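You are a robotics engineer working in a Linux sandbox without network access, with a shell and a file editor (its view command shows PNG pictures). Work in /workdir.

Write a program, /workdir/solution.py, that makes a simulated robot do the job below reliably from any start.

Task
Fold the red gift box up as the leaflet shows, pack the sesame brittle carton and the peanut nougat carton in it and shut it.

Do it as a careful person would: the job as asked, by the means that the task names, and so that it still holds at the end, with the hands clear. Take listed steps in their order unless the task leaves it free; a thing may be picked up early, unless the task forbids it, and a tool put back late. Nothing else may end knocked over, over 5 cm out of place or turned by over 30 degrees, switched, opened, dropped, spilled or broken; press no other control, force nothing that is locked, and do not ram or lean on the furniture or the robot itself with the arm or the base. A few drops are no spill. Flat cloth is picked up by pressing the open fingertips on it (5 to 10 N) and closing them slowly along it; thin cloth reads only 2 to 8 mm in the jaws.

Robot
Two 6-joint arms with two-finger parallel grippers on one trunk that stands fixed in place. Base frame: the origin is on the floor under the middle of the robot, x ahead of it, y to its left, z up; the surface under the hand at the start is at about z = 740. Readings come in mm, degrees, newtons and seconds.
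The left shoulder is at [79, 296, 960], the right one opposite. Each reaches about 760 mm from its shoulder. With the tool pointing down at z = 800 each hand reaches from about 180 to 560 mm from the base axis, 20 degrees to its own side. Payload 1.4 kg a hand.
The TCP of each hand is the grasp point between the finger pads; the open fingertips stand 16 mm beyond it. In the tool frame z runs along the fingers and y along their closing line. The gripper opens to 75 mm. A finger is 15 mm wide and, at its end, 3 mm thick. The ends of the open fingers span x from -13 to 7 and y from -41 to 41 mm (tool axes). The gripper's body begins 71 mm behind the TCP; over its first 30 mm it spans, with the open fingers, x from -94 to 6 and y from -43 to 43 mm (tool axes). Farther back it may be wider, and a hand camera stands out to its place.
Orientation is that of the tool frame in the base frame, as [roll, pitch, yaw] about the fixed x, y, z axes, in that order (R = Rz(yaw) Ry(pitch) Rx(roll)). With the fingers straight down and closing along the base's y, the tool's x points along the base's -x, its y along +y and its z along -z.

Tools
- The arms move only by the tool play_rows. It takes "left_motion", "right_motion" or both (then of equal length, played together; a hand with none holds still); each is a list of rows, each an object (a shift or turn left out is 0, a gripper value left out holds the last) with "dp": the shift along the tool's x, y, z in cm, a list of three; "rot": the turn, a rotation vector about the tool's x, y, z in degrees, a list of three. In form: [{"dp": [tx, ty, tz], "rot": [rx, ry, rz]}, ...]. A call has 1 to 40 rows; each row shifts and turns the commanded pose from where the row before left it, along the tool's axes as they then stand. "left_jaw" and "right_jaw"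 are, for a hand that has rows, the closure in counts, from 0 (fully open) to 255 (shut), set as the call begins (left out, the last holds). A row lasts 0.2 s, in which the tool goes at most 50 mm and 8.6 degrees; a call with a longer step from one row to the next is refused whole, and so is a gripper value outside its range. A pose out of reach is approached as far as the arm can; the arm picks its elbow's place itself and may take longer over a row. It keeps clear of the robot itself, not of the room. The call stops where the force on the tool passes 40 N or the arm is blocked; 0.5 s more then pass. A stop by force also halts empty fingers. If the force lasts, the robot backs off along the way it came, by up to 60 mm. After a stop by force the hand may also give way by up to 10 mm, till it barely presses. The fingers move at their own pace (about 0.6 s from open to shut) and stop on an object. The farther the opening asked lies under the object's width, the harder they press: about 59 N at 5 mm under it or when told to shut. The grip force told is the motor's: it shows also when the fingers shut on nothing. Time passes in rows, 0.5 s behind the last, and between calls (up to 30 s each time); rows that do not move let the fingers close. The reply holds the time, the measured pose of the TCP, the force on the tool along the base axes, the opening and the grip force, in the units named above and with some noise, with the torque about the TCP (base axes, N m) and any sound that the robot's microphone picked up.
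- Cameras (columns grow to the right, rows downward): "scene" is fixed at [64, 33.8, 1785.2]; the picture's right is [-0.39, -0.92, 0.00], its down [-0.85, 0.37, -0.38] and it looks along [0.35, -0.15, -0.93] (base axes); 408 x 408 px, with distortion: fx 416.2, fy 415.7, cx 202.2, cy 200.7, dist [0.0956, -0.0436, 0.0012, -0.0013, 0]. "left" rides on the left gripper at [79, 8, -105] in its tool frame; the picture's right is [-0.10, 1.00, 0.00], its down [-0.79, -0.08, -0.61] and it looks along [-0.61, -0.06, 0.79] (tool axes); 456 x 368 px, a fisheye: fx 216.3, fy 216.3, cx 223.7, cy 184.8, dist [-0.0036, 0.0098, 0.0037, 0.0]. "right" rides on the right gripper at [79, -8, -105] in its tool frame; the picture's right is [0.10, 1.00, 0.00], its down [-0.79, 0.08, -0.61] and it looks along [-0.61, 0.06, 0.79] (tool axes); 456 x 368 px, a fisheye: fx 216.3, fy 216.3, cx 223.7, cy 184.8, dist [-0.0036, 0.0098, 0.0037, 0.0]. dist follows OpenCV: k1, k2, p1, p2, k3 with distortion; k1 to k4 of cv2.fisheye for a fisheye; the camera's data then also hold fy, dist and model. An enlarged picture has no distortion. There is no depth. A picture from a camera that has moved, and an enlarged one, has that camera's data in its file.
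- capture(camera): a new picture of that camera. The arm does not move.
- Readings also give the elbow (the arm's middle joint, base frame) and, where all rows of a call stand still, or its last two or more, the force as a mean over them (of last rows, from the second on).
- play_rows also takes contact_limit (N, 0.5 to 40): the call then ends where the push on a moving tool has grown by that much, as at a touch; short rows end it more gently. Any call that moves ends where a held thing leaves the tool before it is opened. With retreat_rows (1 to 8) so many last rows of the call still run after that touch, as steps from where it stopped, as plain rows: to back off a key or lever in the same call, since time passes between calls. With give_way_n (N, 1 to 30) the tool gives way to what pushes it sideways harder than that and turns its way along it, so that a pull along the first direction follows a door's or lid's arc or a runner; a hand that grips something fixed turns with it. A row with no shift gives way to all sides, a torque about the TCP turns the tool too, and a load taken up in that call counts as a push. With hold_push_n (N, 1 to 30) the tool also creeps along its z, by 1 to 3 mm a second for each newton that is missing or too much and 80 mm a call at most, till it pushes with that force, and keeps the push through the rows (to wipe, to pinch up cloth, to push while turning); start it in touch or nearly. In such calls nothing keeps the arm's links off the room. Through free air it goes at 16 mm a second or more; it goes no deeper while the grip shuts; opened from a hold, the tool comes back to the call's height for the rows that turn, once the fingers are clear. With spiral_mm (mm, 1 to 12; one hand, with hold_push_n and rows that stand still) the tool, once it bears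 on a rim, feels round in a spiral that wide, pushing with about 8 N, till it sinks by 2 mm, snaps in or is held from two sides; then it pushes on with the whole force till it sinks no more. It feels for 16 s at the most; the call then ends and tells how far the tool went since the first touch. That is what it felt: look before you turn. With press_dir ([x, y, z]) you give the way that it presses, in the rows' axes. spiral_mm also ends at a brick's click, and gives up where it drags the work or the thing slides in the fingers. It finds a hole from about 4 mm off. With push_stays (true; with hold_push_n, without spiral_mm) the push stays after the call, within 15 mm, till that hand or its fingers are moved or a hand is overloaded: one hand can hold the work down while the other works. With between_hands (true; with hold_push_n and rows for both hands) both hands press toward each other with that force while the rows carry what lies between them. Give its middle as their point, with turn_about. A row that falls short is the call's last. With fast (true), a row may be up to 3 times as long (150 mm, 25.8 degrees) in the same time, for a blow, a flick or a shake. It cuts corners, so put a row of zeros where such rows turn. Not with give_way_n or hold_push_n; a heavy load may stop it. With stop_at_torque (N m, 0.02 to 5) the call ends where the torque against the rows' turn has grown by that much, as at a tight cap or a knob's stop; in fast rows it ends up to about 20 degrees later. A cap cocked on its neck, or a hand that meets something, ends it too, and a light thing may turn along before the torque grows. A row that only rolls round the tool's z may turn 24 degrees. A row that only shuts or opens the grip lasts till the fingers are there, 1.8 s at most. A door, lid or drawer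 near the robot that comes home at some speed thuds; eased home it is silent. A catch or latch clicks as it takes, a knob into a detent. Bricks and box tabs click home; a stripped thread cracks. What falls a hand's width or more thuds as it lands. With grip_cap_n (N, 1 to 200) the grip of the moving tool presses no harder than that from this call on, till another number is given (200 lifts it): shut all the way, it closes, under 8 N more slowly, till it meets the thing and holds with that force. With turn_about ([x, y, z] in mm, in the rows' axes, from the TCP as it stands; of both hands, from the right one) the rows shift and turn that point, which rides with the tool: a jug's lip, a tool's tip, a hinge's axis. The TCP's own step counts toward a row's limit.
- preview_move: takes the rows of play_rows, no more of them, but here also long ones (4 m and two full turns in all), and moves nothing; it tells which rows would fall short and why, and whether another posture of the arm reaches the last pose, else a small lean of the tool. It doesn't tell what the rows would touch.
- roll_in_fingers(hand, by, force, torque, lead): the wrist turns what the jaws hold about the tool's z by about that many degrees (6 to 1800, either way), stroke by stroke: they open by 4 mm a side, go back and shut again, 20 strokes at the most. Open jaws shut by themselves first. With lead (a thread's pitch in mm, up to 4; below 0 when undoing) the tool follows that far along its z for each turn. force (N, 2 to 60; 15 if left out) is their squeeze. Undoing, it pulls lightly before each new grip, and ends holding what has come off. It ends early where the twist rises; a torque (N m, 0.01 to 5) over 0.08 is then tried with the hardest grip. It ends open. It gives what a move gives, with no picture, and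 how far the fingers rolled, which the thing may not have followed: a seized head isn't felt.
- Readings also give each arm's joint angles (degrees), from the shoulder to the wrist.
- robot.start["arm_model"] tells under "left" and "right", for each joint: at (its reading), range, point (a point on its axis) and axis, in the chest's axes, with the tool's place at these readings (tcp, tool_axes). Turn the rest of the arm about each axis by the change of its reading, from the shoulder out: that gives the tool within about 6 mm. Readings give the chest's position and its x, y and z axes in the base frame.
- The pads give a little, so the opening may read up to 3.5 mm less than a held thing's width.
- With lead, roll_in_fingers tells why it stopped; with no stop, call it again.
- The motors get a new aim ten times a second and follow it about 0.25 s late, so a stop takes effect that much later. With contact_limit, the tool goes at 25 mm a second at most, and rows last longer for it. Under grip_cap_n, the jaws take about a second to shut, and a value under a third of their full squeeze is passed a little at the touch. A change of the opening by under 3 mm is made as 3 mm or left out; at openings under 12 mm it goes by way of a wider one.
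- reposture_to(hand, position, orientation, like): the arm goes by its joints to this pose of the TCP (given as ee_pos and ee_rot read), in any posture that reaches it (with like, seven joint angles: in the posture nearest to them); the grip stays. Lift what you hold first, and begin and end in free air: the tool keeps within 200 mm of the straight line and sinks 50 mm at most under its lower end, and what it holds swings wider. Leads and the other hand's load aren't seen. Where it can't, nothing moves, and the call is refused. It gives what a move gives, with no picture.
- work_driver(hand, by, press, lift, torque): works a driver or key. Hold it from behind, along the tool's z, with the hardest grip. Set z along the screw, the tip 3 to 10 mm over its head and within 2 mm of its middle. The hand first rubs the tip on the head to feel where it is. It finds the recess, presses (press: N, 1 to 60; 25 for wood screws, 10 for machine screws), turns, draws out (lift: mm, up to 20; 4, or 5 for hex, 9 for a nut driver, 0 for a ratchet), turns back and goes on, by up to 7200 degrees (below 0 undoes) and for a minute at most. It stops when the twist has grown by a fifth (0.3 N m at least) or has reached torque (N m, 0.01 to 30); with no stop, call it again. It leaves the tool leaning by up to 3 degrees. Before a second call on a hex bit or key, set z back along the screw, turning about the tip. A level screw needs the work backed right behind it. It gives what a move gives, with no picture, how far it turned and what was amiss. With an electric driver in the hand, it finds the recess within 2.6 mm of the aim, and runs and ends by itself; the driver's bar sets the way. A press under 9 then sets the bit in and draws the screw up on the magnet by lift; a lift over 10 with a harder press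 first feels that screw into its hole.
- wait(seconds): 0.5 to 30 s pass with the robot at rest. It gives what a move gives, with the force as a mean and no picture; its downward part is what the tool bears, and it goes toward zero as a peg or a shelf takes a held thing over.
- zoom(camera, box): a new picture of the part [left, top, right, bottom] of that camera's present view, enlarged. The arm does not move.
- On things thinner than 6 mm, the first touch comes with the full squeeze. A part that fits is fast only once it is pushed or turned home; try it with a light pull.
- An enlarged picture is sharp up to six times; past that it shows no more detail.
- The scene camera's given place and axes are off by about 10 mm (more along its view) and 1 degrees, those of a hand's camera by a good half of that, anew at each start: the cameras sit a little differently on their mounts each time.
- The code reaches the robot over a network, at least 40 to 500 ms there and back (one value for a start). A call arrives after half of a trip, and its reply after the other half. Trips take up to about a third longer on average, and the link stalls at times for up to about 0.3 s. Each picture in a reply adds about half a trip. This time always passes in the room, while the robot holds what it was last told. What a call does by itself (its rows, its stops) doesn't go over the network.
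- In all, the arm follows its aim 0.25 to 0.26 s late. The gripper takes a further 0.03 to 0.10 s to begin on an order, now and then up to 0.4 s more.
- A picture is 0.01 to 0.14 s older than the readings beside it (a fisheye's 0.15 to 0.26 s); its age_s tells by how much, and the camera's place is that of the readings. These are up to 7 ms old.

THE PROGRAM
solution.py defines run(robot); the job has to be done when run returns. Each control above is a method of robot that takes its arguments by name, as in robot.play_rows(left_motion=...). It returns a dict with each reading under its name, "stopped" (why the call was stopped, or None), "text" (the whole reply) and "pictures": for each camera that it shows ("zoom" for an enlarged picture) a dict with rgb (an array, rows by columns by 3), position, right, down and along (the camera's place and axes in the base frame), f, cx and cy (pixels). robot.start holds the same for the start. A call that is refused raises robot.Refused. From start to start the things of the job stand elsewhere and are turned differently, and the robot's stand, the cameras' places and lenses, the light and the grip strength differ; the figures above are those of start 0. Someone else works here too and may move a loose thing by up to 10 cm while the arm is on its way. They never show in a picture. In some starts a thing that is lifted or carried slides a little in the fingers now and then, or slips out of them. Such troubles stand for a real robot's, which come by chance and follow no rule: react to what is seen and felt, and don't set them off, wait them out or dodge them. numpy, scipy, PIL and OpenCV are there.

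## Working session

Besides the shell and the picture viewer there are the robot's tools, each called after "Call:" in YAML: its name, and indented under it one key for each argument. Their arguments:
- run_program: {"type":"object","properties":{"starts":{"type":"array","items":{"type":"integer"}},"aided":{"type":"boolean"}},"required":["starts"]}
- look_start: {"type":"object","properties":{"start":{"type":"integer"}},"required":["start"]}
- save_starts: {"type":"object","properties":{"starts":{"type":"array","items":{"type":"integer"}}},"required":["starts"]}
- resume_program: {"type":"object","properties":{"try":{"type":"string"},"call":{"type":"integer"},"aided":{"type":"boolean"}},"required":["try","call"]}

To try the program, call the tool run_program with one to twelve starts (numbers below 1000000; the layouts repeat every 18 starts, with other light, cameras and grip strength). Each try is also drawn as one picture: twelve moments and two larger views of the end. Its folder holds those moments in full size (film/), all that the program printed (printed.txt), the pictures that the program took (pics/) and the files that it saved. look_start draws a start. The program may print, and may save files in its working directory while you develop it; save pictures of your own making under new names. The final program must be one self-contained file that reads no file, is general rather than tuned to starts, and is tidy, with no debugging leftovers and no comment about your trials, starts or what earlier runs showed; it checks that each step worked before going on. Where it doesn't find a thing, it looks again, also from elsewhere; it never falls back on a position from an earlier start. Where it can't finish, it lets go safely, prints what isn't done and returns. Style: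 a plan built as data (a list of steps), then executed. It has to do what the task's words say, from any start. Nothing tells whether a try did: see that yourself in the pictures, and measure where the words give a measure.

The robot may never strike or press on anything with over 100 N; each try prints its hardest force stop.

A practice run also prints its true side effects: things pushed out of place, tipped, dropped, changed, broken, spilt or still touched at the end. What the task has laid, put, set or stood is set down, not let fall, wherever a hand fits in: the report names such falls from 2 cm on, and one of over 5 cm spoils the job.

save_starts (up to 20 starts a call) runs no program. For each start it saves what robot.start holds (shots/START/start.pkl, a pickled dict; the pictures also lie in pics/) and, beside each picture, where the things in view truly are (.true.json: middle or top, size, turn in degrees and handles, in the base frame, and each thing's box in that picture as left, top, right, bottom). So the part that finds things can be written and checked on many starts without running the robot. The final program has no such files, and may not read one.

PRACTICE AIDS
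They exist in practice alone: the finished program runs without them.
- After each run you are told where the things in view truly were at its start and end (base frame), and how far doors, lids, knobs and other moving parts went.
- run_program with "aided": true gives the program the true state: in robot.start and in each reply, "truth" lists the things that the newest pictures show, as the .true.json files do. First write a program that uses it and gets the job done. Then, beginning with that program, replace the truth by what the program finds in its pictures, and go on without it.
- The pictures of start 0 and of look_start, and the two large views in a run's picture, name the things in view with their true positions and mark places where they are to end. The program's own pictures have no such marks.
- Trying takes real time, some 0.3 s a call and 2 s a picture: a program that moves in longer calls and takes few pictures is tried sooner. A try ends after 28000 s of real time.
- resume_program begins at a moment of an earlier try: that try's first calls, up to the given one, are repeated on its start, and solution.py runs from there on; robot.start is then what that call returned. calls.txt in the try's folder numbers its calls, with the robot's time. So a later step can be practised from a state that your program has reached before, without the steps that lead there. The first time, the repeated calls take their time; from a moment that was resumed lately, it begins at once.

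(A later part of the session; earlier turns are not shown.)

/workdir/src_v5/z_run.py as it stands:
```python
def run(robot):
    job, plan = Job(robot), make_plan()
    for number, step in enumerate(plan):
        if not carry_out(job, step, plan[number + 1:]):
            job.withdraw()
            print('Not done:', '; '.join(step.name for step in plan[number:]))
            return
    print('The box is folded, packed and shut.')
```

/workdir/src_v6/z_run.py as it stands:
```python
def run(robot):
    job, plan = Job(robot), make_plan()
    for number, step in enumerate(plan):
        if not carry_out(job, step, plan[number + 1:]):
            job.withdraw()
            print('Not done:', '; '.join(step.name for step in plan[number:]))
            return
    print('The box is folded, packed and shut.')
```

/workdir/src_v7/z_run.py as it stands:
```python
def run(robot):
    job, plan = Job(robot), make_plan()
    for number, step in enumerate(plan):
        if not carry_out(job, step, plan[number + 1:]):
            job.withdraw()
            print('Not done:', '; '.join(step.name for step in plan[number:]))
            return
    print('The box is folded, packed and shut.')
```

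View /tmp/s5005_0.png

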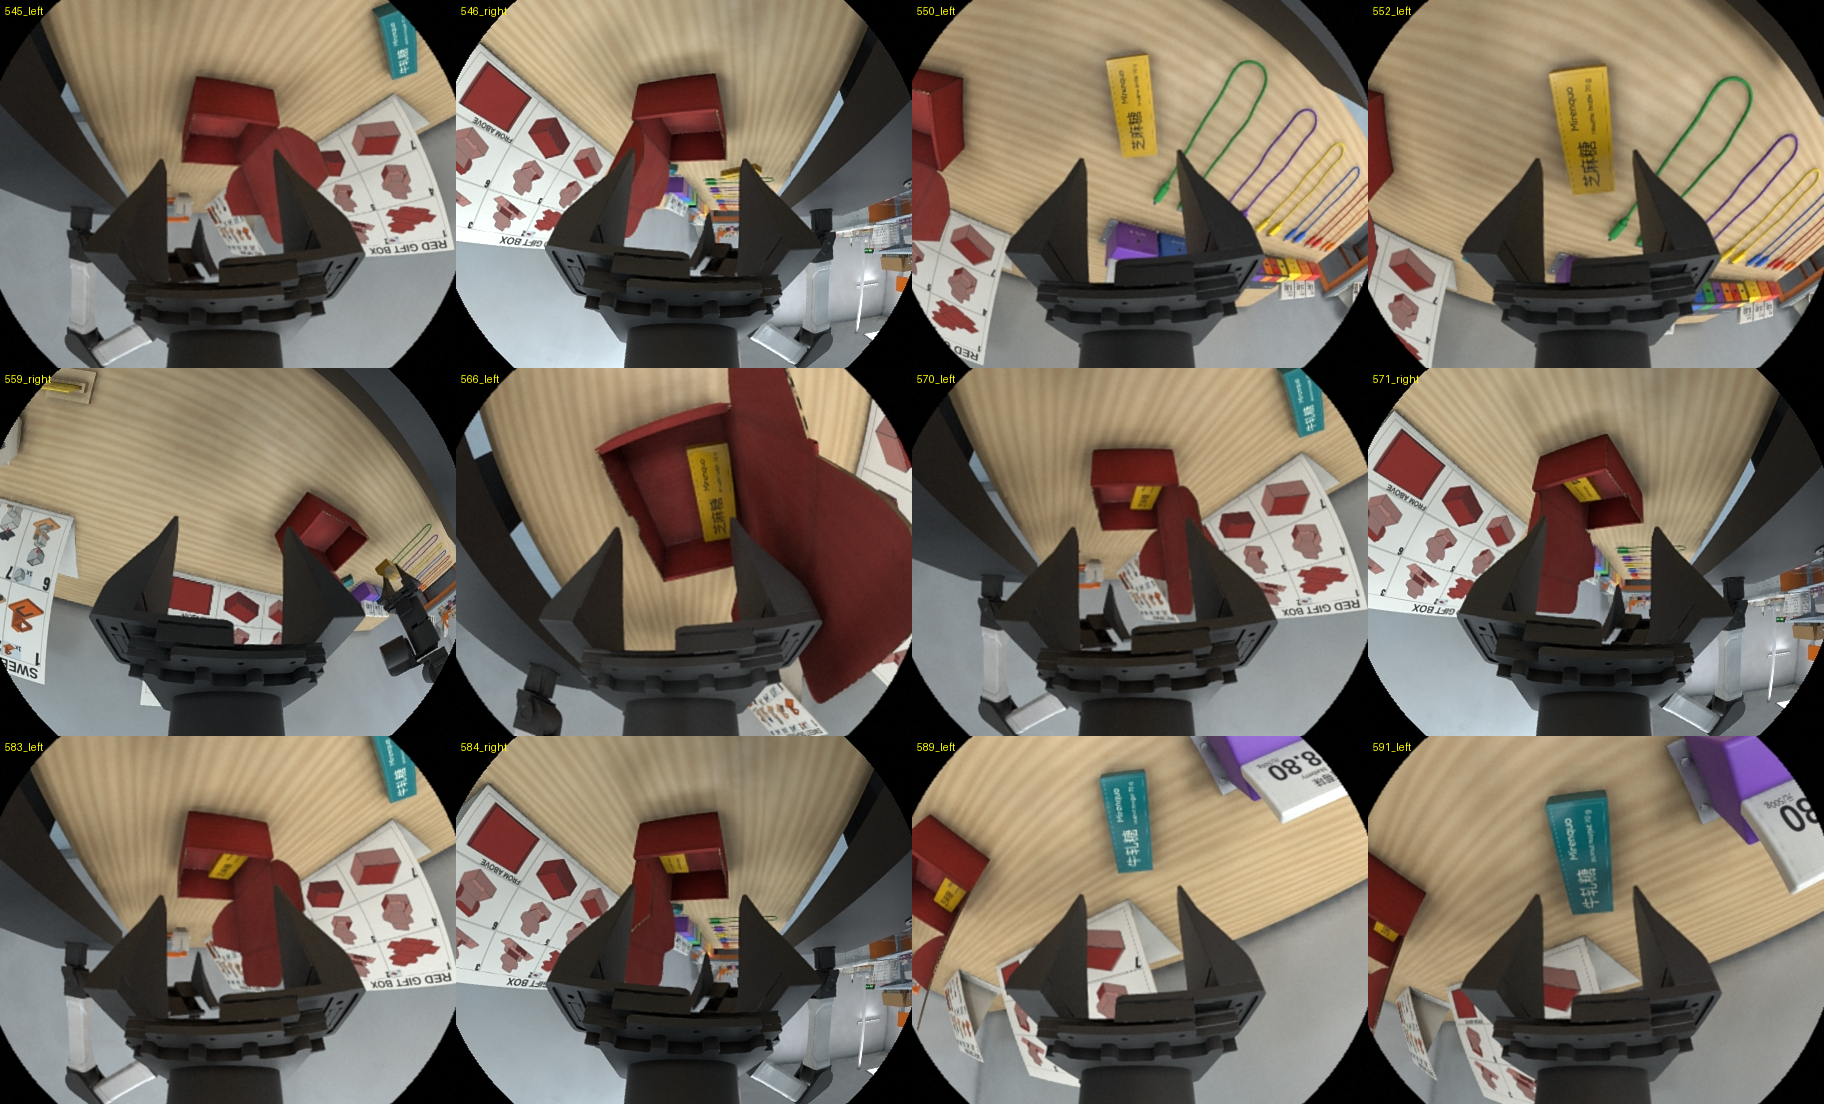

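View /tmp/s5005_12.png

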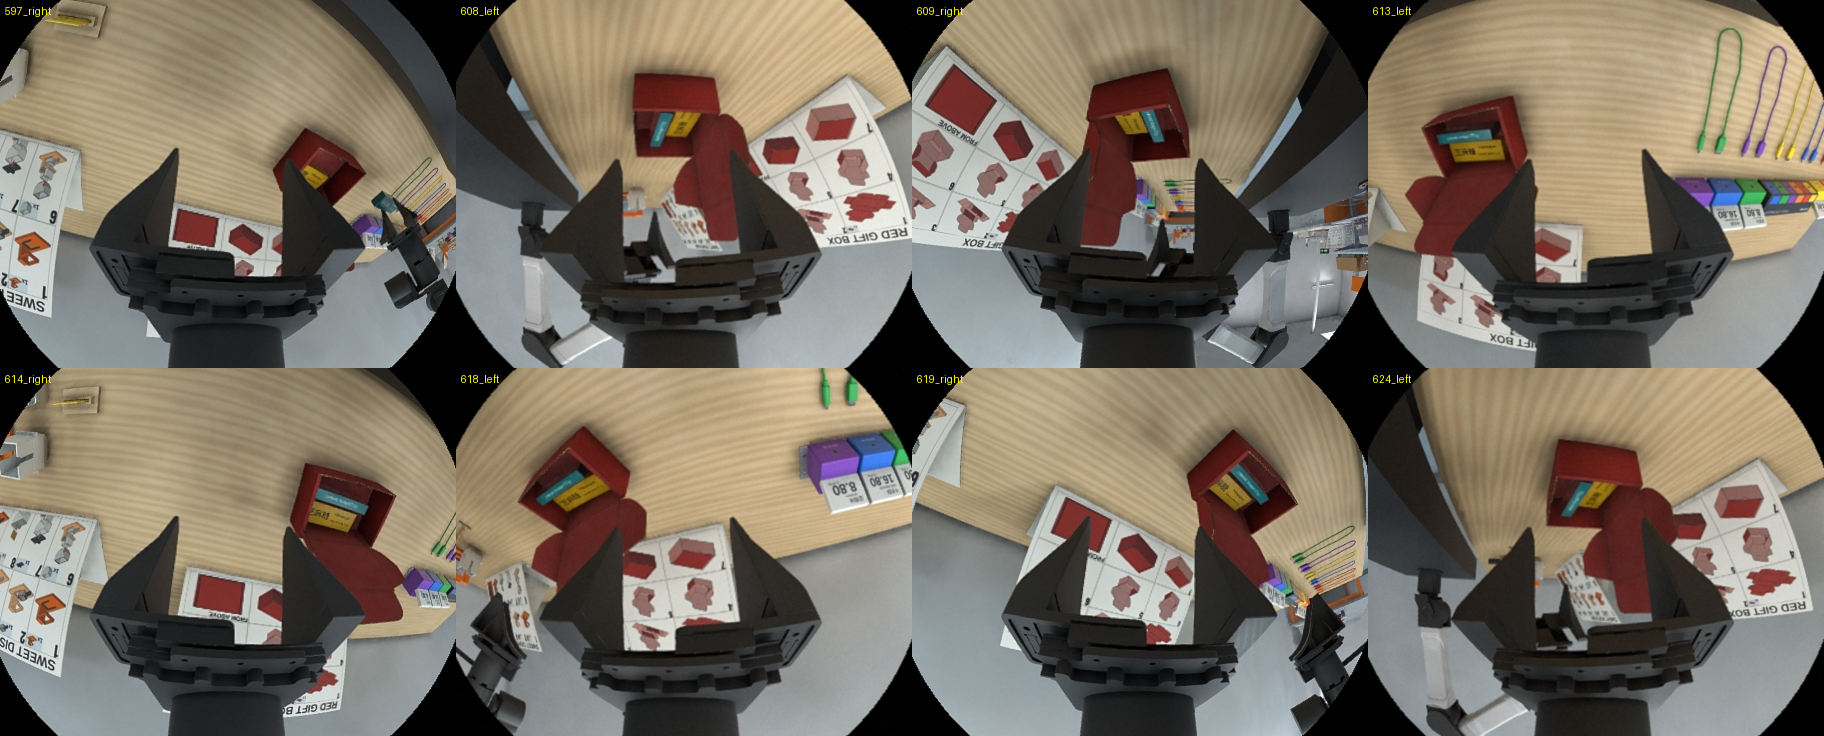

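```bash
cd /workdir; cat build.py; ls dev; cat dev/harness.py 2>/dev/null | head -150
```

```text
import sys,glob,base64,zlib,pickle,argparse
a=argparse.ArgumentParser();a.add_argument('mode');a.add_argument('--ck',default='');a.add_argument('--until',type=int,default=99);a.add_argument('--peek',default='');a.add_argument('--extra');a=a.parse_args()
s=''.join(open(f).read() for f in sorted(glob.glob('/workdir/src/[a-y]_*.py')))
if a.mode=='final': s+=open('/workdir/src/z_run.py').read()
else:
    cks=[]
    for c in filter(None,a.ck.split(',')):
        r,k=c.split(':');k,*u=k.split('-');f=glob.glob('/workdir/runs/%s/ck_%02d.pkl'%(r,int(k)))[0];ck=open(f,'rb').read();d=pickle.loads(ck);print('resume',f.split('/')[-2],'call',d['calls'])
        R=d['rig']['reading'];cks.append((list(map(float,list(R['left_joint angles'])+list(R['right_joint angles']))),int(u[0]) if u else a.until,base64.b64encode(zlib.compress(ck))))
    s+='UNTIL=%d;PEEK=%r\nSTATES=%r\n'%(a.until,[p for p in a.peek.split(',') if p],cks)
    s+=open('/workdir/dev/harness.py').read()
    for e in filter(None,(a.extra or '').split(',')): s+=open('/workdir/dev/%s.py'%e).read()
compile(s,'solution.py','exec');open('/workdir/solution.py','w').write(s)
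armfit.py
armfit2.py
armfit3.py
armfit4.py
b1.py
bound.pkl
chk.py
clear.py
col.py
dev.py
dry.py
dry2.sh
dry3.py
dry4.py
dry5.py
e1.py
e2.py
e3.py
e4.py
e5.py
e6.py
e7.py
e8.py
e9.py
f1.py
f2.py
f3.py
f4.py
f5.py
f6.py
fitbody.py
fitbody2.py
fitbody3.py
g1.py
g2.py
g3.py
g4.py
g5.py
g6.py
g7.py
g8.py
h1.py
h2.py
h3.py
h4.py
h5.py
harness.py
i1.py
i2.py
i3.py
i4.py
i5.py
i6.py
j1.py
j2.py
j3.py
j4.py
jo.py
k1.py
k2.py
k3.py
k4.py
kin.py
lib0.py
lib1.py
m1.py
n1.py
ot.py
p1.py
pl.py
plan.py
pr.py
prev.py
probe.py
runs.sh
s1.py
s2.py
s3.py
s4.py
shove.py
t_find.py
t_find2.py
tb.py
topv.py
trouble.py
vis.py
vt.py
import pickle,base64,zlib,time,traceback,sys
np.set_printoptions(precision=1,suppress=True,linewidth=200)
JOINTS=False;TRUTH={};FRESH=set();CALLS=[0];LOOKS=[];LOG=open('log.txt','w');CLOCK=[0];NOTES=[]
def log(*a): LOG.write('%4d %4.0f '%(CALLS[0],CLOCK[0])+' '.join(map(str,a))+'\n');LOG.flush()
_print=print
def print(*a): log('!!',*a);NOTES.append(' '.join(map(str,a))[:110])
def tname(n): return n.replace('red gift box ','').replace(' wall top',' top').replace(' wall','').replace('lid wing','wing').replace(' flap','').replace(' carton','')
def note(r):
    for t in r.get('truth',[]): TRUTH[tname(t['name'])]=t;FRESH.add(tname(t['name']))
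def caller():
    f=sys._getframe(2);o=[]
    while f:
        if f.f_code.co_name not in('go','move','<dictcomp>','<listcomp>','call','jaws','shot','carry_out','run','both','look','hlook','seek') and 'self' in f.f_locals and isinstance(f.f_locals['self'],Bench): o.append('%s:%d'%(f.f_code.co_name,f.f_lineno))
        f=f.f_back
    return '<'.join(o[:2])
_call=Rig.call
def call(self,control,**kw):
    r=_call(self,control,**kw);CALLS[0]+=1;CLOCK[0]=r.get('clock',CLOCK[0])
    if control=='play_rows': FRESH.clear()
    note(r)
    if control=='play_rows':
        extra=[l[:160] for l in r['text'].split('\n') if l and not l.startswith(('left_','right_','clock','chest','left joints','right joints','stops so far'))]
        s=''
        for h in HANDS:
            if h+'_motion' in kw:
                w=self.present(h);R=turn(UP,self.belief.yaw);d=self.felt(h)*[1 if h=='right' else -1,1,1]-self.belief.to_box(w[:3])
                s+=' %s%s d%s F%s o%.1f%s'%(h[0],self.belief.to_box(w[:3]).round().astype(int),d.round().astype(int),(vec(r[h+'_force'])@R).round().astype(int),r[h+'_opening'],' g%.0f'%r[h+'_grip_force'] if r[h+'_grip_force']>1.5 else '')
        log('  mv',caller(),s,r['stopped'] or '',extra or '')
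        if PEEK and any(p in caller() for p in PEEK):
            r2=_call(self,'capture',camera='scene');CALLS[0]+=1;note(r2);log('     peek',tangles(),tbox(),*[(h[0],self.joints(h).round(),self.planned[h].round()) for h in HANDS if h+'_motion' in kw and JOINTS])
    return r
Rig.call=call
def short(n): return ''.join(w[0] for w in n.split()) if ' ' in n else n
def tangles(): return ' '.join(short(n)+'=%.0f'%TRUTH[n]['now'] for n in FOLDS if n in FRESH and abs(TRUTH[n]['now'])>0.7 and abs(TRUTH[n]['now']-90)>2.6)
def tbox():
    t=TRUTH.get('red gift box');return '' if 'red gift box' not in FRESH else '(%d %d %d%s)'%(*t['centre'][:2],t['yaw'],' tilt %d'%t['tilt'] if t['tilt'] else '')
def cmp(b):
    o=[]
    for n in FOLDS:
        a=b.angle(n);t=TRUTH[n]['now'] if n in FRESH else None
        if (t is not None and abs(t-a)>3) or(abs(a)>2 and abs(a-90)>3): o.append(short(n)+'=%.0f'%a+('' if t is None else '/%.0f'%t)+('*' if t is not None and abs(t-a)>5 else ''))
    return ' '.join(o)
_shot=Rig.shot
def shot(self,camera,box=None):
    s=_shot(self,camera,box);s.call=CALLS[0];return s
Rig.shot=shot
def meta(s): return dict(call=s.call,camera=s.camera,mount=s.mount,play=s.play,q=s.q,lead=s.lead)
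_match=match_box
def match_box(belief,shots,drift):
    rec=dict(mean=belief.mean.copy(),cov=belief.cov.copy(),drift=drift,shots=[meta(s) for s in shots],truth={n:TRUTH[n] for n in FRESH})
    share=_match(belief,shots,drift);LOOKS.append(rec);rec['after']=belief.mean.copy()
    log('  look',caller(),''.join(s.camera[0] for s in shots),'%.2f'%share,belief.pose,tbox(),cmp(belief));return share
_seek=seek_carton
def seek_carton(shots,name,table,screens):
    r=_seek(shots,name,table,screens);t=TRUTH.get(name) if name in FRESH or len(shots)>2 else None
    if 'check_cartons'in caller() and 'find_carton' not in caller() and not(r and t and np.linalg.norm(r[0][:2]-t['centre'][:2])>25): return r
    log('  carton',caller(),name[:6],len(shots),r and(r[0],r[1][2]),t and(t['centre'],t['yaw'],t['tilt']));return r
def flat(o): return {k:v for k,v in o.__dict__.items() if k not in('rig','belief','arms','robot','go','table','place','shots')}
def checkpoint(job,k):
    rig=job.rig;d=flat(rig);d['reading']={k:v for k,v in rig.reading.items() if k not in('pictures','truth')}
    pickle.dump(dict(step=k,calls=CALLS[0],rig=d,belief=flat(rig.belief),arms={h:flat(a) for h,a in rig.arms.items()},job=flat(job),table=job.table.__dict__),open('ck_%02d.pkl'%k,'wb'))
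def restore(robot):
    global UNTIL
    _,UNTIL,state=min(STATES,key=lambda s:np.abs(vec(robot.start['left_joint angles'],robot.start['right_joint angles'])-s[0]).sum())
    d=pickle.loads(zlib.decompress(base64.b64decode(state)))
    rig=Rig.__new__(Rig);rig.__dict__.update(d['rig']);rig.robot=robot;rig.__dict__.setdefault('clicks',0);rig.__dict__.setdefault('working',HANDS);rig.arms={}
    for h in HANDS: a=rig.arms[h]=Arm.__new__(Arm);a.__dict__.update(d['arms'][h]);a.__dict__.setdefault('range',a.__dict__.get('limits'))
    b=rig.belief=Belief.__new__(Belief);b.__dict__.update(d['belief']);b.arms=rig.arms;b.__dict__.setdefault('free',np.ones(len(FOLDS),bool))
    for h in HANDS: rig.arms[h].error=b.mean[b.ARM[h]]
    job=Job.__new__(Job);job.__dict__.update(d['job']);job.rig,job.belief,job.go=rig,b,rig.go;job.shots=[];job.__dict__.setdefault('unfinished',Counter());job.__dict__.setdefault('packed',set());old=job.__dict__.pop('locked',());job.__dict__.setdefault('clicks_before',{k:-1 for k in old})
    job.table=Table.__new__(Table);job.table.__dict__.update(d['table']);CALLS[0]=d['calls'];note(robot.start);T=job.table;T.__dict__.setdefault('x',40+4.*np.arange(185));T.__dict__.setdefault('aside',np.abs(-560+4*np.arange(280))>130)
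    if T.free.shape[1]==235: T.free,T.top=[np.pad(np.pad(a,((0,0),(40,0)),mode='edge'),((0,0),(0,5))) for a in(T.free,T.top)]
    return job,d['step']
def run(robot):
    note(robot.start);job,k0=restore(robot) if STATES and robot.start['clock']>1 else(Job(robot),0);plan=make_plan();k=k0;ok=True;t0=time.time()
    try:
        for k in range(k0,min(len(plan),UNTIL)):
            step=plan[k];log('STEP',k,step.name);n=[0]
            def counted(job,act=step.action):
                n[0]+=1
                if n[0]>1: NOTES.append('again %d'%k);log('!! again',step.name)
                return act(job)
            ok=carry_out(job,step._replace(action=counted),plan[k+1:])
            if not ok: job.withdraw();break
            checkpoint(job,k+1)
            if k==0: log('table',job.table.front,job.table.back);cv2.imwrite('map.png',np.dstack([job.table.free*255]*2+[job.table.top*255])[::-1,::-1])
            if step.name in globals().get('AFTER',{}): AFTER[step.name](job)
    except Exception: ok=False;log(traceback.format_exc());NOTES.append(traceback.format_exc()[-300:])
    pickle.dump((LOOKS,{h:a.__dict__ for h,a in job.rig.arms.items()}),open('looks.pkl','wb'))
    log('END',ok,k);_print('OK' if ok else 'FAILED','step',k,'t=%.0f real=%.0f'%(CLOCK[0],time.time()-t0),' | '.join(NOTES)[:400])
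```

```bash
cd /workdir; cat src/f_rig.py; cat src/y_plan.py src/z_run.py
```

```text
# ---------------------------------------------------------------- moving and looking

FINGER_END = np.array([6.0, 2.0, 15.5])      # as the hand's camera sees it; y counts from the finger's inner face


def aim(at, heading, lean=(0, 0), force=(0, 0, 0), point=TIP):
    """A waypoint: the tool's point is at this place and pushes with this force, the tool standing as tool() says."""
    return vec(at, heading, lean, force, point)


def aim_axes(at, rot, force=(0, 0, 0), point=TIP):
    """Like aim, for a tool whose axes are given."""
    back = -rot[:, 2]
    lean = unit(back[:2]) * np.degrees(np.arccos(np.clip(back[2], -1, 1)))
    upright = matrix([lean[1], -lean[0], 0]) @ rot
    return aim(at, np.degrees(np.arctan2(upright[1, 0], upright[0, 0])), lean, force, point)


def lowest(heading, lean=(0, 0), opening=0.0):
    """The point of the fingers' ends that comes down on the table first."""
    down = np.clip(-tool(heading, *lean)[2] * 20, -1, 1)
    return TIP + [5 * down[0], (2 + opening / 2) * down[1], 0]


def shifted(waypoint, x=0.0, y=0.0, z=0.0):
    return waypoint + vec(x, y, z, np.zeros(9))


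def pushing(waypoint, force):
    return vec(waypoint[:6], force, waypoint[9:])


def backed_off(waypoint, mm):
    """The waypoint drawn back along the fingers, with no push."""
    return pushing(shifted(waypoint, *-mm * tool(*waypoint[3:6])[:, 2]), np.zeros(3))


def in_room(hand, waypoint, frame):
    """A waypoint written for the right hand in a frame [x, y, yaw] on the table; the left takes its mirror image."""
    if hand == 'left':
        waypoint = waypoint * [-1, 1, 1, -1, -1, 1, -1, 1, 1, 1, -1, 1] + 180 * np.eye(12)[3]
    spin = turn(UP, frame[2])
    at, heading, lean, force, point = np.split(waypoint, [3, 4, 6, 9])
    return aim(spin @ at + vec(frame[:2], TABLE), heading + frame[2], spin[:2, :2] @ lean, spin @ force, point)


def as_rows(shift, spin, parts):
    """A shift and a turn of the tool as so many rows."""
    return [{'dp': (shift @ matrix(spin * k / parts) / (10 * parts)).tolist(), 'rot': (spin / parts).tolist()} for k in range(parts)]


class Rig:
    """The robot, moved along waypoints of its fingertips' true places."""

    def __init__(self, robot):
        self.robot, self.reading = robot, robot.start
        chest, axes = np.array(self.reading['chest position']), self.reading['chest axes']
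        self.arms = {hand: Arm(self.reading['arm_model'][hand], chest, axes) for hand in HANDS}
        self.belief = Belief(self.arms)
        self.sent, self.planned, self.force, self.lead, self.mount = {}, {}, {}, {}, {}
        self.clicks = 0             # how many have been heard
        self.working = HANDS        # the hands that were moved last
        self.unsure_fingers = {(hand, side): [] for hand in HANDS for side in (-1, 1)}      # where each has shown
        for hand in HANDS:
            self.take_over(hand)
            view, (p, rot) = View(self.reading['pictures'][hand]), self.sent[hand]
            self.mount[hand] = (view.place - p) @ rot, rot.T @ view.rot

    def call(self, control, **arguments):
        reply = getattr(self.robot, control)(**arguments)
        self.clicks += reply.get('text', '').count('click')
        if 'clock' in reply:
            self.reading = reply
        return reply

    def joints(self, hand):
        return np.array(self.reading[hand + '_joint angles'])[Arm.JOINTS]

    def take_over(self, hand):
        """Goes on from where the hand is read to be."""
        rot = Rotation.from_euler('xyz', self.reading[hand + '_ee_rot'], degrees=True).as_matrix()
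        self.sent[hand] = np.array(self.reading[hand + '_ee_pos'], float), rot
        self.planned[hand], self.force[hand], self.lead[hand] = self.joints(hand), np.zeros(3), np.zeros(6)

    def start_afresh(self, hand):
        """Makes the robot's aim for a hand and ours the same again, which a move that falls short puts apart."""
        lead = self.lead[hand]
        self.take_over(hand)
        self.lead[hand] = lead
        try:
            self.call('reposture_to', hand=hand, position=self.reading[hand + '_ee_pos'],
                      orientation=self.reading[hand + '_ee_rot'], like=self.reading[hand + '_joint angles'])
        except self.robot.Refused as refusal:
            print(f'the {hand} hand was not set afresh ({refusal})')

    def opening(self, hand):
        return self.reading[hand + '_opening']

    def felt(self, hand, point=TIP):
        """Where a point of the tool truly is in the box frame, mirrored for the left hand as its waypoints are."""
        side = 1 if hand == 'right' else -1
        p, rot, _, _ = self.arms[hand].true_chain(self.joints(hand), self.lead[hand])
        return self.belief.to_box(p + rot @ (point * [1, side, 1])) * [side, 1, 1]

    def off(self, hand, waypoint):
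        """How far, on the level, the hand truly is from a waypoint in the box frame."""
        return (self.felt(hand, waypoint[9:]) - waypoint[:3]) * [1, 1, 0]

    def natural(self, hand, at):
        """The heading at which this hand's wrist is not rolled."""
        x, y = self.arms[hand].points[0][:2] - at[:2]
        return np.degrees(np.arctan2(y, x)) % 360

    def present(self, hand, point=TIP):
        """The waypoint, in the room, that the hand was last sent to."""
        p, rot, _, _ = self.arms[hand].true_chain(self.planned[hand])
        return aim_axes(p + rot @ point, rot, self.force[hand], point)

    def posture(self, hand, waypoint, near=None):
        near = vec(30, 30, 90, 50, 90, 0) if near is None else near
        return self.arms[hand].solve(waypoint[:3], tool(*waypoint[3:6]), waypoint[9:], near)

    def ease(self, hand, waypoints, opening):
        """The least ease of the arm at these waypoints."""
        postures = (self.posture(hand, waypoint) for waypoint in waypoints)
        return min(self.arms[hand].ease(q, opening) if reached else -50 for q, reached in postures)

    def step(self, hand, waypoint, roughly):
        """The shift and turn that bring the hand to a waypoint, allowing for its soft and sticking joints."""
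        arm = self.arms[hand]
        q, reached = self.posture(hand, waypoint, self.planned[hand])
        if not reached and not roughly:
            raise Setback(f'the {hand} hand cannot reach {np.round(waypoint[:6])}')
        self.lead[hand] = np.clip(self.lead[hand] + (q - self.planned[hand]) / 0.1, -1, 1)
        self.planned[hand], self.force[hand] = q, waypoint[6:9]
        p, rot, points, axes = arm.chain(q)
        torque = np.cross(axes, p + rot @ waypoint[9:] - points) @ waypoint[6:9]
        q = q + torque / STIFFNESS + (STICTION + BACKLASH) * self.lead[hand]
        p, rot, _, _ = arm.chain(np.clip(q, *arm.range.T))
        (last_p, last_rot), self.sent[hand] = self.sent[hand], (p, rot)
        return (p - last_p) @ last_rot, rotvec(last_rot.T @ rot)

    def move(self, paths, speed=120, rest=0, jaws=None, roughly=False, may_slide=False, **options):
        """Moves each hand of paths through its waypoints (in the room), the hands keeping step.

        With roughly, poses that the joints do not allow are approached as nearly as they do.
        With may_slide, the move goes on to its last waypoints once if it stops, as where the card slips or jolts.
        """
        plans = {hand: [self.present(hand, path[0][9:])] + [w.copy() for w in path] for hand, path in paths.items()}
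        stages = max(map(len, plans.values()))
        for hand, plan in plans.items():
            plan += [plan[-1]] * (stages - len(plan))
            for w in plan:
                w[3] = self.natural(hand, w) + wrap(w[3] - self.natural(hand, w))
        kept = [dict(d) for d in (self.sent, self.planned, self.force, self.lead)]
        rows = {hand: [] for hand in plans}
        try:
            for k in range(1, stages):
                changes = [np.split(plan[k] - plan[k - 1], [3, 6, 9]) for plan in plans.values()]
                count = max(max(np.linalg.norm(shift) * 5 / speed, 1,
                                np.linalg.norm(spin) / min(5, speed / 8) + np.linalg.norm(force) / 2)
                            for shift, spin, force, _ in changes)
                for t in np.linspace(0, 1, int(np.ceil(count)) + 1)[1:]:
                    steps = [self.step(hand, plan[k - 1] + t * (plan[k] - plan[k - 1]), roughly) for hand, plan in plans.items()]
                    parts = 1 + int(max(max(np.linalg.norm(shift) / 48, np.linalg.norm(spin) / 8.4) for shift, spin in steps))
                    for hand, (shift, spin) in zip(plans, steps):
                        rows[hand] += as_rows(shift, spin, parts)
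        except Setback:
            self.sent, self.planned, self.force, self.lead = kept
            raise
        for hand, opening in (jaws or {}).items():
            options[hand + '_jaw'] = int(round(255 * (1 - opening / 75)))
        self.working, total = tuple(paths), len(next(iter(rows.values()))) + rest
        for first in range(0, total, 40):
            motions = {hand + '_motion': (r + [{}] * rest)[first:first + 40] for hand, r in rows.items()}
            try:
                reply = self.call('play_rows', **motions, **options)
            except self.robot.Refused as refusal:
                reply = {'stopped': f'refused: {refusal}'}
            if reply['stopped'] or 'out of reach' in reply['text']:
                for hand in HANDS:
                    self.take_over(hand) if reply['stopped'] else self.start_afresh(hand)
                if may_slide and reply['stopped']:
                    return self.move({hand: path[-1:] for hand, path in paths.items()}, speed, rest, **options)
                raise Setback(f'a move fell short ({reply["stopped"] or "out of reach"})')

    def go(self, paths, frame=None, **options):
        """Like move, with waypoints as in_room takes them; the frame is the box's unless given."""
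        frame = self.belief.pose if frame is None else frame
        self.move({hand: [in_room(hand, w, frame) for w in path] for hand, path in paths.items()}, **options)

    def jaws(self, openings, **options):
        self.move({hand: [self.present(hand)] for hand in openings}, jaws=openings, rest=4, **options)

    def shot(self, camera, box=None):
        """A new picture, or an enlarged part of one, with what is needed to place its camera."""
        if box is None:
            shot = View(self.call('capture', camera=camera)['pictures'][camera])
        else:
            shot = View(self.call('zoom', camera=camera, box=[int(v) for v in box])['pictures']['zoom'])
        shot.camera, shot.mount = camera, self.mount[camera]
        shot.q, shot.lead = self.joints(camera), self.lead[camera]
        shot.play = 0.5 + 0.15 * np.linalg.norm(self.force[camera])
        return shot

    def learn_fingers(self, whole):
        """Finds the ends of the open fingers in a shot's camera, and learns from each once two pictures agree on it."""
        for (hand, side), seen in list(self.unsure_fingers.items()):
            if hand != whole.camera:
                continue
            point = (FINGER_END + [0, 37.5, 0]) * [1, side, 1]
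            middle = whole.lens(self.belief.finger_ray(whole, point))
            close = self.shot(hand, vec(middle - [38, 34], middle + [38, 34]))
            ends = [close.lens(self.belief.finger_ray(close, point + [ahead, 0, 0])) for ahead in (0, 1)]
            pixel = finger_end(close, unit(ends[1] - ends[0]))
            if pixel is None or np.linalg.norm(pixel - ends[0]) > close.focal[0] / 7:
                continue
            ray = close.rays(pixel) @ close.rot
            if any(np.linalg.norm(ray - earlier) < 0.004 for earlier in seen):
                self.belief.learn_finger(close, point, pixel)
                del self.unsure_fingers[hand, side]
            seen.append(ray)


# ---------------------------------------------------------------- the plan

Step = namedtuple('Step', 'name action place creases check needs', defaults=[None])
# Where the box is to stand, at least inset from the table's front edge; its shape there, and where the hands come low.
Place = namedtuple('Place', 'x yaw inset slack shape hand_room')
ROUND_THE_BOX = [(-170, 170, -125, 112)]
ASKEW = Place(370, -128, 100, 17, folded(), [(-60, 10, -135, -100), (110, 145, 150, 200)])
FOR_LIFTING = Place(394, -90, 62, 14, folded(), [(0, 230, 100, 230)])
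FOR_BACK_WALL = FOR_LIFTING._replace(shape=folded(back=60, lid=-10))
FOR_FRONT_WALL = Place(396, -90, 62, 14, folded(back=88), [(0, 100, -135, -100)])
FOR_EARS = Place(364, -90, 62, 13, folded(back=88, front=88), ROUND_THE_BOX)
FOR_SIDE_WALLS = FOR_EARS._replace(x=368, slack=20, hand_room=[(-245, 245, -60, 40)])
FOR_LID = Place(364, -90, 62, 14, folded(back=88, front=88, outer=88), ROUND_THE_BOX)
ROUGHLY = FOR_LID._replace(x=368, slack=20)
FOR_SHUTTING = FOR_LID._replace(x=358, slack=32)
TRIES = 7


def bent(*limits):
    """A check that each of these creases, given with its least angle, is bent at least so far."""
    return lambda job: all(job.angle(fold) >= least for fold, least in limits)


def make_plan():
    """The steps in their order: name, action, the box's place, the creases moved, the check, and a step that must still hold."""
    plan = [Step('find the blank and the cartons', Job.survey, None, [], lambda job: len(job.cartons) == len(CARTONS)),
            Step('learn how the arms stand', Job.calibrate, ASKEW, [], lambda job: job.arms_known),
            Step('lift a wing', Job.lift_wing, ASKEW, ['right wing'], bent(('right wing', 7))),
            Step('lift the front wall', Job.lift_front_wall, ASKEW, ['front'], bent(('front', 18))),
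            Step('lift the back wall', Job.raise_back_wall, FOR_LIFTING, ['back', 'lid', 'right wing'], bent(('back', 40))),
            Step('raise the back wall', Job.raise_back_wall, FOR_BACK_WALL, ['back', 'lid', 'right wing'], bent(('back', 83))),
            Step('raise the front wall', Job.raise_front_wall, FOR_FRONT_WALL, ['front'], bent(('front', 78)))]
    plan += [Step(f'fold the {side} {wall} ear in', partial(Job.fold_ear, hand=side, wall=wall), FOR_EARS,
                  [f'{side} {wall} ear', wall], bent((f'{side} {wall} ear', 72)))
             for side in ('right', 'left') for wall in ('back', 'front')]
    plan += [Step(f'raise the {side} side wall', partial(Job.raise_side_wall, side=side), FOR_SIDE_WALLS,
                  [side + ' outer', 'front'], bent((side + ' outer', 30))) for side in ('right', 'left')]
    plan += [Step(f'roll the {side} inner wall in', partial(Job.lock_side_wall, side=side), ROUGHLY,
                  [side + ' outer', side + ' top', side + ' inner'], partial(Job.locked, side=side))
             for side in ('left', 'right')]
    plan += [Step(f'pack the {name} carton', partial(Job.pack, name=name), ROUGHLY, [], lambda job, name=name: name in job.packed)
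             for name in CARTONS]
    lid = ['lid', 'tuck', 'left wing', 'right wing']
    plan += [Step('fold the wings', Job.fold_wings, FOR_LID, lid, bent(('left wing', 42), ('right wing', 42))),
             Step('fold the tuck', Job.fold_tuck, FOR_LID, lid, bent(('tuck', 60))),
             Step('lead the wings into the box', Job.enter_wings, FOR_LID, lid,
                  bent(('lid', 28), ('left wing', 75), ('right wing', 75)))]
    return plan + [Step('shut the lid', Job.shut_lid, FOR_SHUTTING, lid, bent(('lid', 84)), needs=plan[-1])]


def carry_out(job, step, later):
    """Does a step till its check is met, and returns whether it is; later are the steps that follow."""
    sure = True
    for tries_left in range(TRIES, -1, -1):
        try:
            if job.table and not sure:
                job.find_box()
            sure = False
            if step.check(job) or not tries_left or step.needs and not carry_out(job, step.needs, later):
                break
            job.loose = step.creases
            if step.place:
                job.arrange([each.place for each in [step] + later])
            expected = step.action(job)
            job.watch()
            job.look(drift=4, expect=expected)
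            sure = step.check(job)
        except Exception as trouble:        # whatever it was, the hands let go before anything else is tried
            print(f'{step.name}: {trouble!r}')
            job.withdraw()
    return step.check(job)


def run(robot):
    job, plan = Job(robot), make_plan()
    for number, step in enumerate(plan):
        if not carry_out(job, step, plan[number + 1:]):
            job.withdraw()
            print('Not done:', '; '.join(step.name for step in plan[number:]))
            return
    print('The box is folded, packed and shut.')
```

```bash
cd /workdir; ls runs | tail -70 | tr '\n' ' '; echo; for r in runs/084_* runs/085_* runs/087_*; do echo "== $r"; awk '/STEP 15/{f=1} /STEP 17/{f=0} f' $r/log.txt | grep -E "look" | awk '{ $1="";$2="";$3=""; print }' | cut -c1-110 | sed -e 's/check_unmoved:[0-9]*<pack:[0-9]*/CU/' ; done | head -150
```

```text
080_start600029 080_start654321 080_start700031 080_start777777 080_start800044 080_start900058 081_start800044 082_start400019 083_start800044 084_start1008 084_start1009 084_start1010 084_start1011 084_start1012 084_start1013 084_start1014 084_start1015 084_start1016 084_start1017 084_start1018 084_start1024 085_start2000 085_start2005 085_start2008 085_start2009 085_start2010 085_start2011 085_start2012 085_start2013 085_start2014 085_start2015 085_start2017 085_start2019 086_start2017 087_start3000 087_start3001 087_start3002 087_start3003 087_start3004 087_start3005 087_start3006 087_start3007 087_start3008 087_start3009 087_start3010 087_start3011 088_start4000 088_start4001 088_start4002 088_start4003 088_start4004 088_start4005 088_start4006 088_start4007 088_start4008 088_start4009 088_start4010 088_start4011 089_start5004 089_start5005 089_start5006 089_start5007 089_start5008 089_start5009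 089_start5010 089_start5011 089_start5012 089_start5013 089_start5014 089_start5015 
== runs/084_start1008
   CU r 0.77 [348.6 -7.6 270.7] lid=-21 rw=19
   CU r 0.77 [348.5 -7.7 270.8] lid=-21 rw=19
   lr 0.88 [349.8 -8.4 270.3] lid=-20 rw=18
   CU r 0.77 [349.2 -6.8 270.7] lid=-21 rw=18
   CU r 0.77 [349.2 -7. 270.8] lid=-21 rw=18
   lr 0.89 [344.6 -7.8 270.3] lid=-21 rw=18
== runs/084_start1009
   CU r 0.89 [362.7 -4.9 270.1] lid=-17 rw=21
   lr 0.95 [363.3 -4. 269.5] lid=-17 rw=19
   CU r 0.86 [363.5 -4.1 269.9] lid=-17 rw=18
   lr 0.95 [359.4 -3.8 270.6] lid=-17 rw=18
== runs/084_start1010
   CU l 0.92 [378.1 6.1 267.3] lid=-21 rw=20
   lr 0.90 [376.8 -5.6 266.8] lid=-20 rw=19
   CU r 0.85 [376.4 -6. 267.1] lid=-20 rw=19
   lr 0.88 [373.7 -6.3 267.7] lid=-20 rw=19
== runs/084_start1011
   CU r 0.87 [366.9 -4.1 270.4] lid=-13 rw=18
   lr 0.92 [365.2 -2.8 270.2] lid=-12 rw=17
   CU r 0.87 [366.1 -3. 270.5] lid=-12 rw=16
   lr 0.92 [361.7 -3.6 270.9] lid=-13 rw=16
== runs/084_start1012
   CU r 0.91 [362.9 -5.1 269.4] lid=-21 rw=20
   lr 0.97 [362.9 -4.1 268.8] lid=-20 rw=19
   CU r 0.91 [362.9 -5.1 269.4] lid=-20 rw=19
   lr 0.94 [357.1 -3. 270.9] lid=-20 rw=18
== runs/084_start1013
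   CU r 0.85 [353.1 -4.4 269.9] lid=-19 rw=20
   lr 0.93 [353.4 -4.4 269.6] lid=-19 rw=20
   CU r 0.86 [352.5 -5.1 269.8] lid=-19 rw=20
   lr 0.92 [346.2 -2.6 272.6] lid=-19 rw=20
== runs/084_start1014
   CU l 0.98 [358.7 -10.3 268.4] lid=-19 rw=20
   lr 0.98 [358.7 -9.1 268.3] lid=-18 rw=17
   CU l 0.98 [358.1 -10.3 268.1] lid=-18 rw=17
   lr 0.97 [354.8 -9.3 266.7] lid=-18 rw=17
== runs/084_start1015
   CU r 0.78 [350.3 -8. 267.8] lid=-20 rw=21
   CU r 0.78 [350.3 -7.9 267.8] lid=-20 rw=21
   lr 0.92 [350.9 -8.9 267.5] lid=-20 rw=20
   CU r 0.81 [350.5 -8.3 267.8] lid=-20 rw=20
   lr 0.92 [343.5 -7.2 269.3] lid=-20 rw=20
== runs/084_start1016
   CU r 0.91 [362.8 -4. 269.8] lid=-19 rw=19
   lr 0.96 [363.2 -3.5 269.7] lid=-18 rw=18
   CU l 0.81 [362.2 -2.9 269.7] lid=-18 rw=18
   lr 0.96 [358.7 -1.2 269.3] lid=-18 rw=18
== runs/084_start1017
   CU r 0.85 [359.5 -1.7 269.8] lid=-21 rw=19
   lr 0.93 [360. -2.7 269.2] lid=-20 rw=18
   CU l 0.86 [358.1 -1.6 269.2] lid=-20 rw=18
   lr 0.92 [353.5 -1.3 267.8] lid=-20 rw=17
== runs/084_start1018
   CU r 0.97 [352.9 -9.9 270.1] lid=-20 rw=18
   lr 0.97 [353.9 -9.1 269.7] lid=-19 rw=18
   CU r 0.97 [353.6 -9.4 270. ] lid=-19 rw=17
   lr 0.95 [348.8 -9. 270.4] lid=-19 rw=18
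== runs/084_start1024
   CU r 0.89 [358. -12.4 270.3] lid=-15 rw=19
   lr 0.92 [356.9 -10.6 270. ] lid=-14 rw=18
   CU r 0.87 [357.3 -12.2 270.3] lid=-15 rw=18
   lr 0.92 [352. -10.2 270.6] lid=-14 rw=17
== runs/085_start2000
   CU l 0.83 [355.3 -5.1 268.6] lid=-20 rw=21
   lr 0.92 [355.9 -3.9 268.4] lid=-21 rw=20
   CU r 0.95 [355.9 -4. 268.8] lid=-21 rw=20
   lr 0.80 [347.8 -3.8 271.5] lid=-21 rw=19
   lr 0.80 [347.9 -3.7 271.5] lid=-21 rw=19
== runs/085_start2005
   CU r 0.77 [358. -15.5 270.4] lid=-20 rw=21
   CU r 0.77 [358. -15.6 270.5] lid=-20 rw=21
   lr 0.96 [358. -15.8 270.2] lid=-20 rw=20
   CU r 0.76 [357.3 -15.5 270.3] lid=-20 rw=20
   CU r 0.76 [357.1 -15.8 270.4] lid=-20 rw=20
   lr 0.93 [352.3 -15.5 271.6] lid=-20 rw=20
== runs/085_start2008
   CU r 0.86 [358.6 -11.2 268.4] lid=-20 rw=19
   lr 0.91 [359.4 -11.5 268.1] lid=-19 rw=19
   CU r 0.85 [359.2 -11.3 268.4] lid=-19 rw=18
   lr 0.90 [354.8 -10.5 269.5] lid=-19 rw=18
== runs/085_start2009
   arrange:1528 lr 0.93 [363.1 0.9 270.2] lid=-18 rw=19
   CU r 0.80 [360.9 0.7 270.3] lid=-18 rw=19
   CU r 0.79 [360.7 0.4 270.3] lid=-18 rw=19
   lr 0.93 [362.1 0.3 270.1] lid=-18 rw=19
   CU l 0.85 [362.1 0.5 270.2] lid=-18 rw=19
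   lr 0.94 [356.4 1.3 269.4] lid=-18 rw=18
== runs/085_start2010
   CU r 0.82 [356.2 -3.4 270.2] lid=-20 rw=19
   lr 0.91 [357.1 -3.2 269.7] lid=-20 rw=18
   CU r 0.80 [355.8 -2. 270.2] lid=-20 rw=17
   lr 0.91 [351.6 -2.2 271. ] lid=-20 rw=17
== runs/085_start2011
   CU l 0.80 [360.6 1.3 269.5] lid=-20 rw=19
   lr 0.94 [361.9 1.5 269.6] lid=-20 rw=19
   CU r 0.88 [362.7 0.6 269.6] lid=-20 rw=19
   lr 0.94 [359.2 1.6 270.6] lid=-19 rw=19
== runs/085_start2012
   arrange:1528 lr 0.92 [364.5 -2. 269.9] lid=-20 rw=19
   CU r 0.75 [362.9 -1.3 270.3] lid=-20 rw=19
   CU r 0.75 [362.9 -1.3 270.3] lid=-20 rw=19
   lr 0.92 [364.1 -1.9 269.8] lid=-20 rw=18
   CU r 0.76 [363. -0.7 270.3] lid=-20 rw=18
   CU r 0.76 [362.8 -0.9 270.3] lid=-20 rw=18
   lr 0.90 [358.6 -1.2 271.5] lid=-20 rw=18
== runs/085_start2013
   CU l 0.82 [359.3 -8. 268.7] lid=-19 rw=21
   lr 0.95 [361. -6.6 268.6] lid=-19 rw=18
   CU l 0.84 [360.1 -8.8 268.4] lid=-19 rw=18
   lr 0.94 [356.3 -7.2 266.9] lid=-19 rw=17
== runs/085_start2014
   CU r 0.88 [360.8 -4.7 270.6] lid=-18 rw=20
   lr 0.91 [360.4 -3.5 269.9] lid=-17 rw=19
   CU r 0.86 [360.6 -4.1 270.6] lid=-18 rw=18
   lr 0.91 [355.2 -2.4 271. ] lid=-17 rw=18
== runs/085_start2015
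   CU r 0.94 [357.7 -10.5 268.8] lid=-19 rw=18
   lr 0.97 [357.5 -10.6 268.5] lid=-18 rw=17
   CU r 0.94 [358.2 -11.1 268.7] lid=-18 rw=17
   lr 0.96 [353.6 -8.6 274.2] lid=-18 rw=17
== runs/085_start2017
== runs/085_start2019
   CU r 0.85 [356.9 -3.4 269.6] lid=-15 rw=18
   lr 0.95 [356. -4.3 269.3] lid=-14 rw=17
   CU r 0.87 [356.7 -3.9 269.6] lid=-14 rw=17
   lr 0.94 [351.7 -4.1 270.1] lid=-14 rw=17
== runs/087_start3000
   CU r 0.84 [354.4 -2. 269.5] lid=-21 rw=21
   lr 0.95 [354.9 -1.9 269.1] lid=-20 rw=19
   CU r 0.80 [353.9 -0.9 269.2] lid=-20 rw=18
   lr 0.94 [349.3 -1.4 269.9] lid=-20 rw=18
== runs/087_start3001
   CU l 0.85 [358.6 -3.6 268.9] lid=-18 rw=21
   lr 0.94 [359.5 -2.5 269.3] lid=-18 rw=21
   CU r 0.84 [358.6 -4. 269.4] lid=-18 rw=21
   lr 0.92 [353.7 -3.4 270.1] lid=-18 rw=20
== runs/087_start3002
   CU r 0.80 [351.9 -1.4 270.1] lid=-20 rw=20
   lr 0.89 [351.5 -2.2 269.1] lid=-19 rw=19
   CU r 0.75 [350.9 -0.9 269.5] lid=-19 rw=18
   CU r 0.76 [350.8 -1. 269.5] lid=-19 rw=18
   lr 0.82 [347.3 -0.5 270.9] lid=-20 rw=18
== runs/087_start3003
   CU l 0.82 [353.7 -5.3 269.8] lid=-20 rw=20
   lr 0.93 [353.7 -5. 269.6] lid=-21 rw=18
   CU l 0.81 [353.5 -5.5 269.5] lid=-20 rw=18
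   lr 0.92 [349.6 -5.5 268.4] lid=-20 rw=18
== runs/087_start3004
   CU r 0.80 [363.9 -12.4 268.7] lid=-16 rw=18
```

```bash
cd /workdir; python3 build.py dev --until 18 && wc -l solution.py
```

```text
2119 solution.py
```

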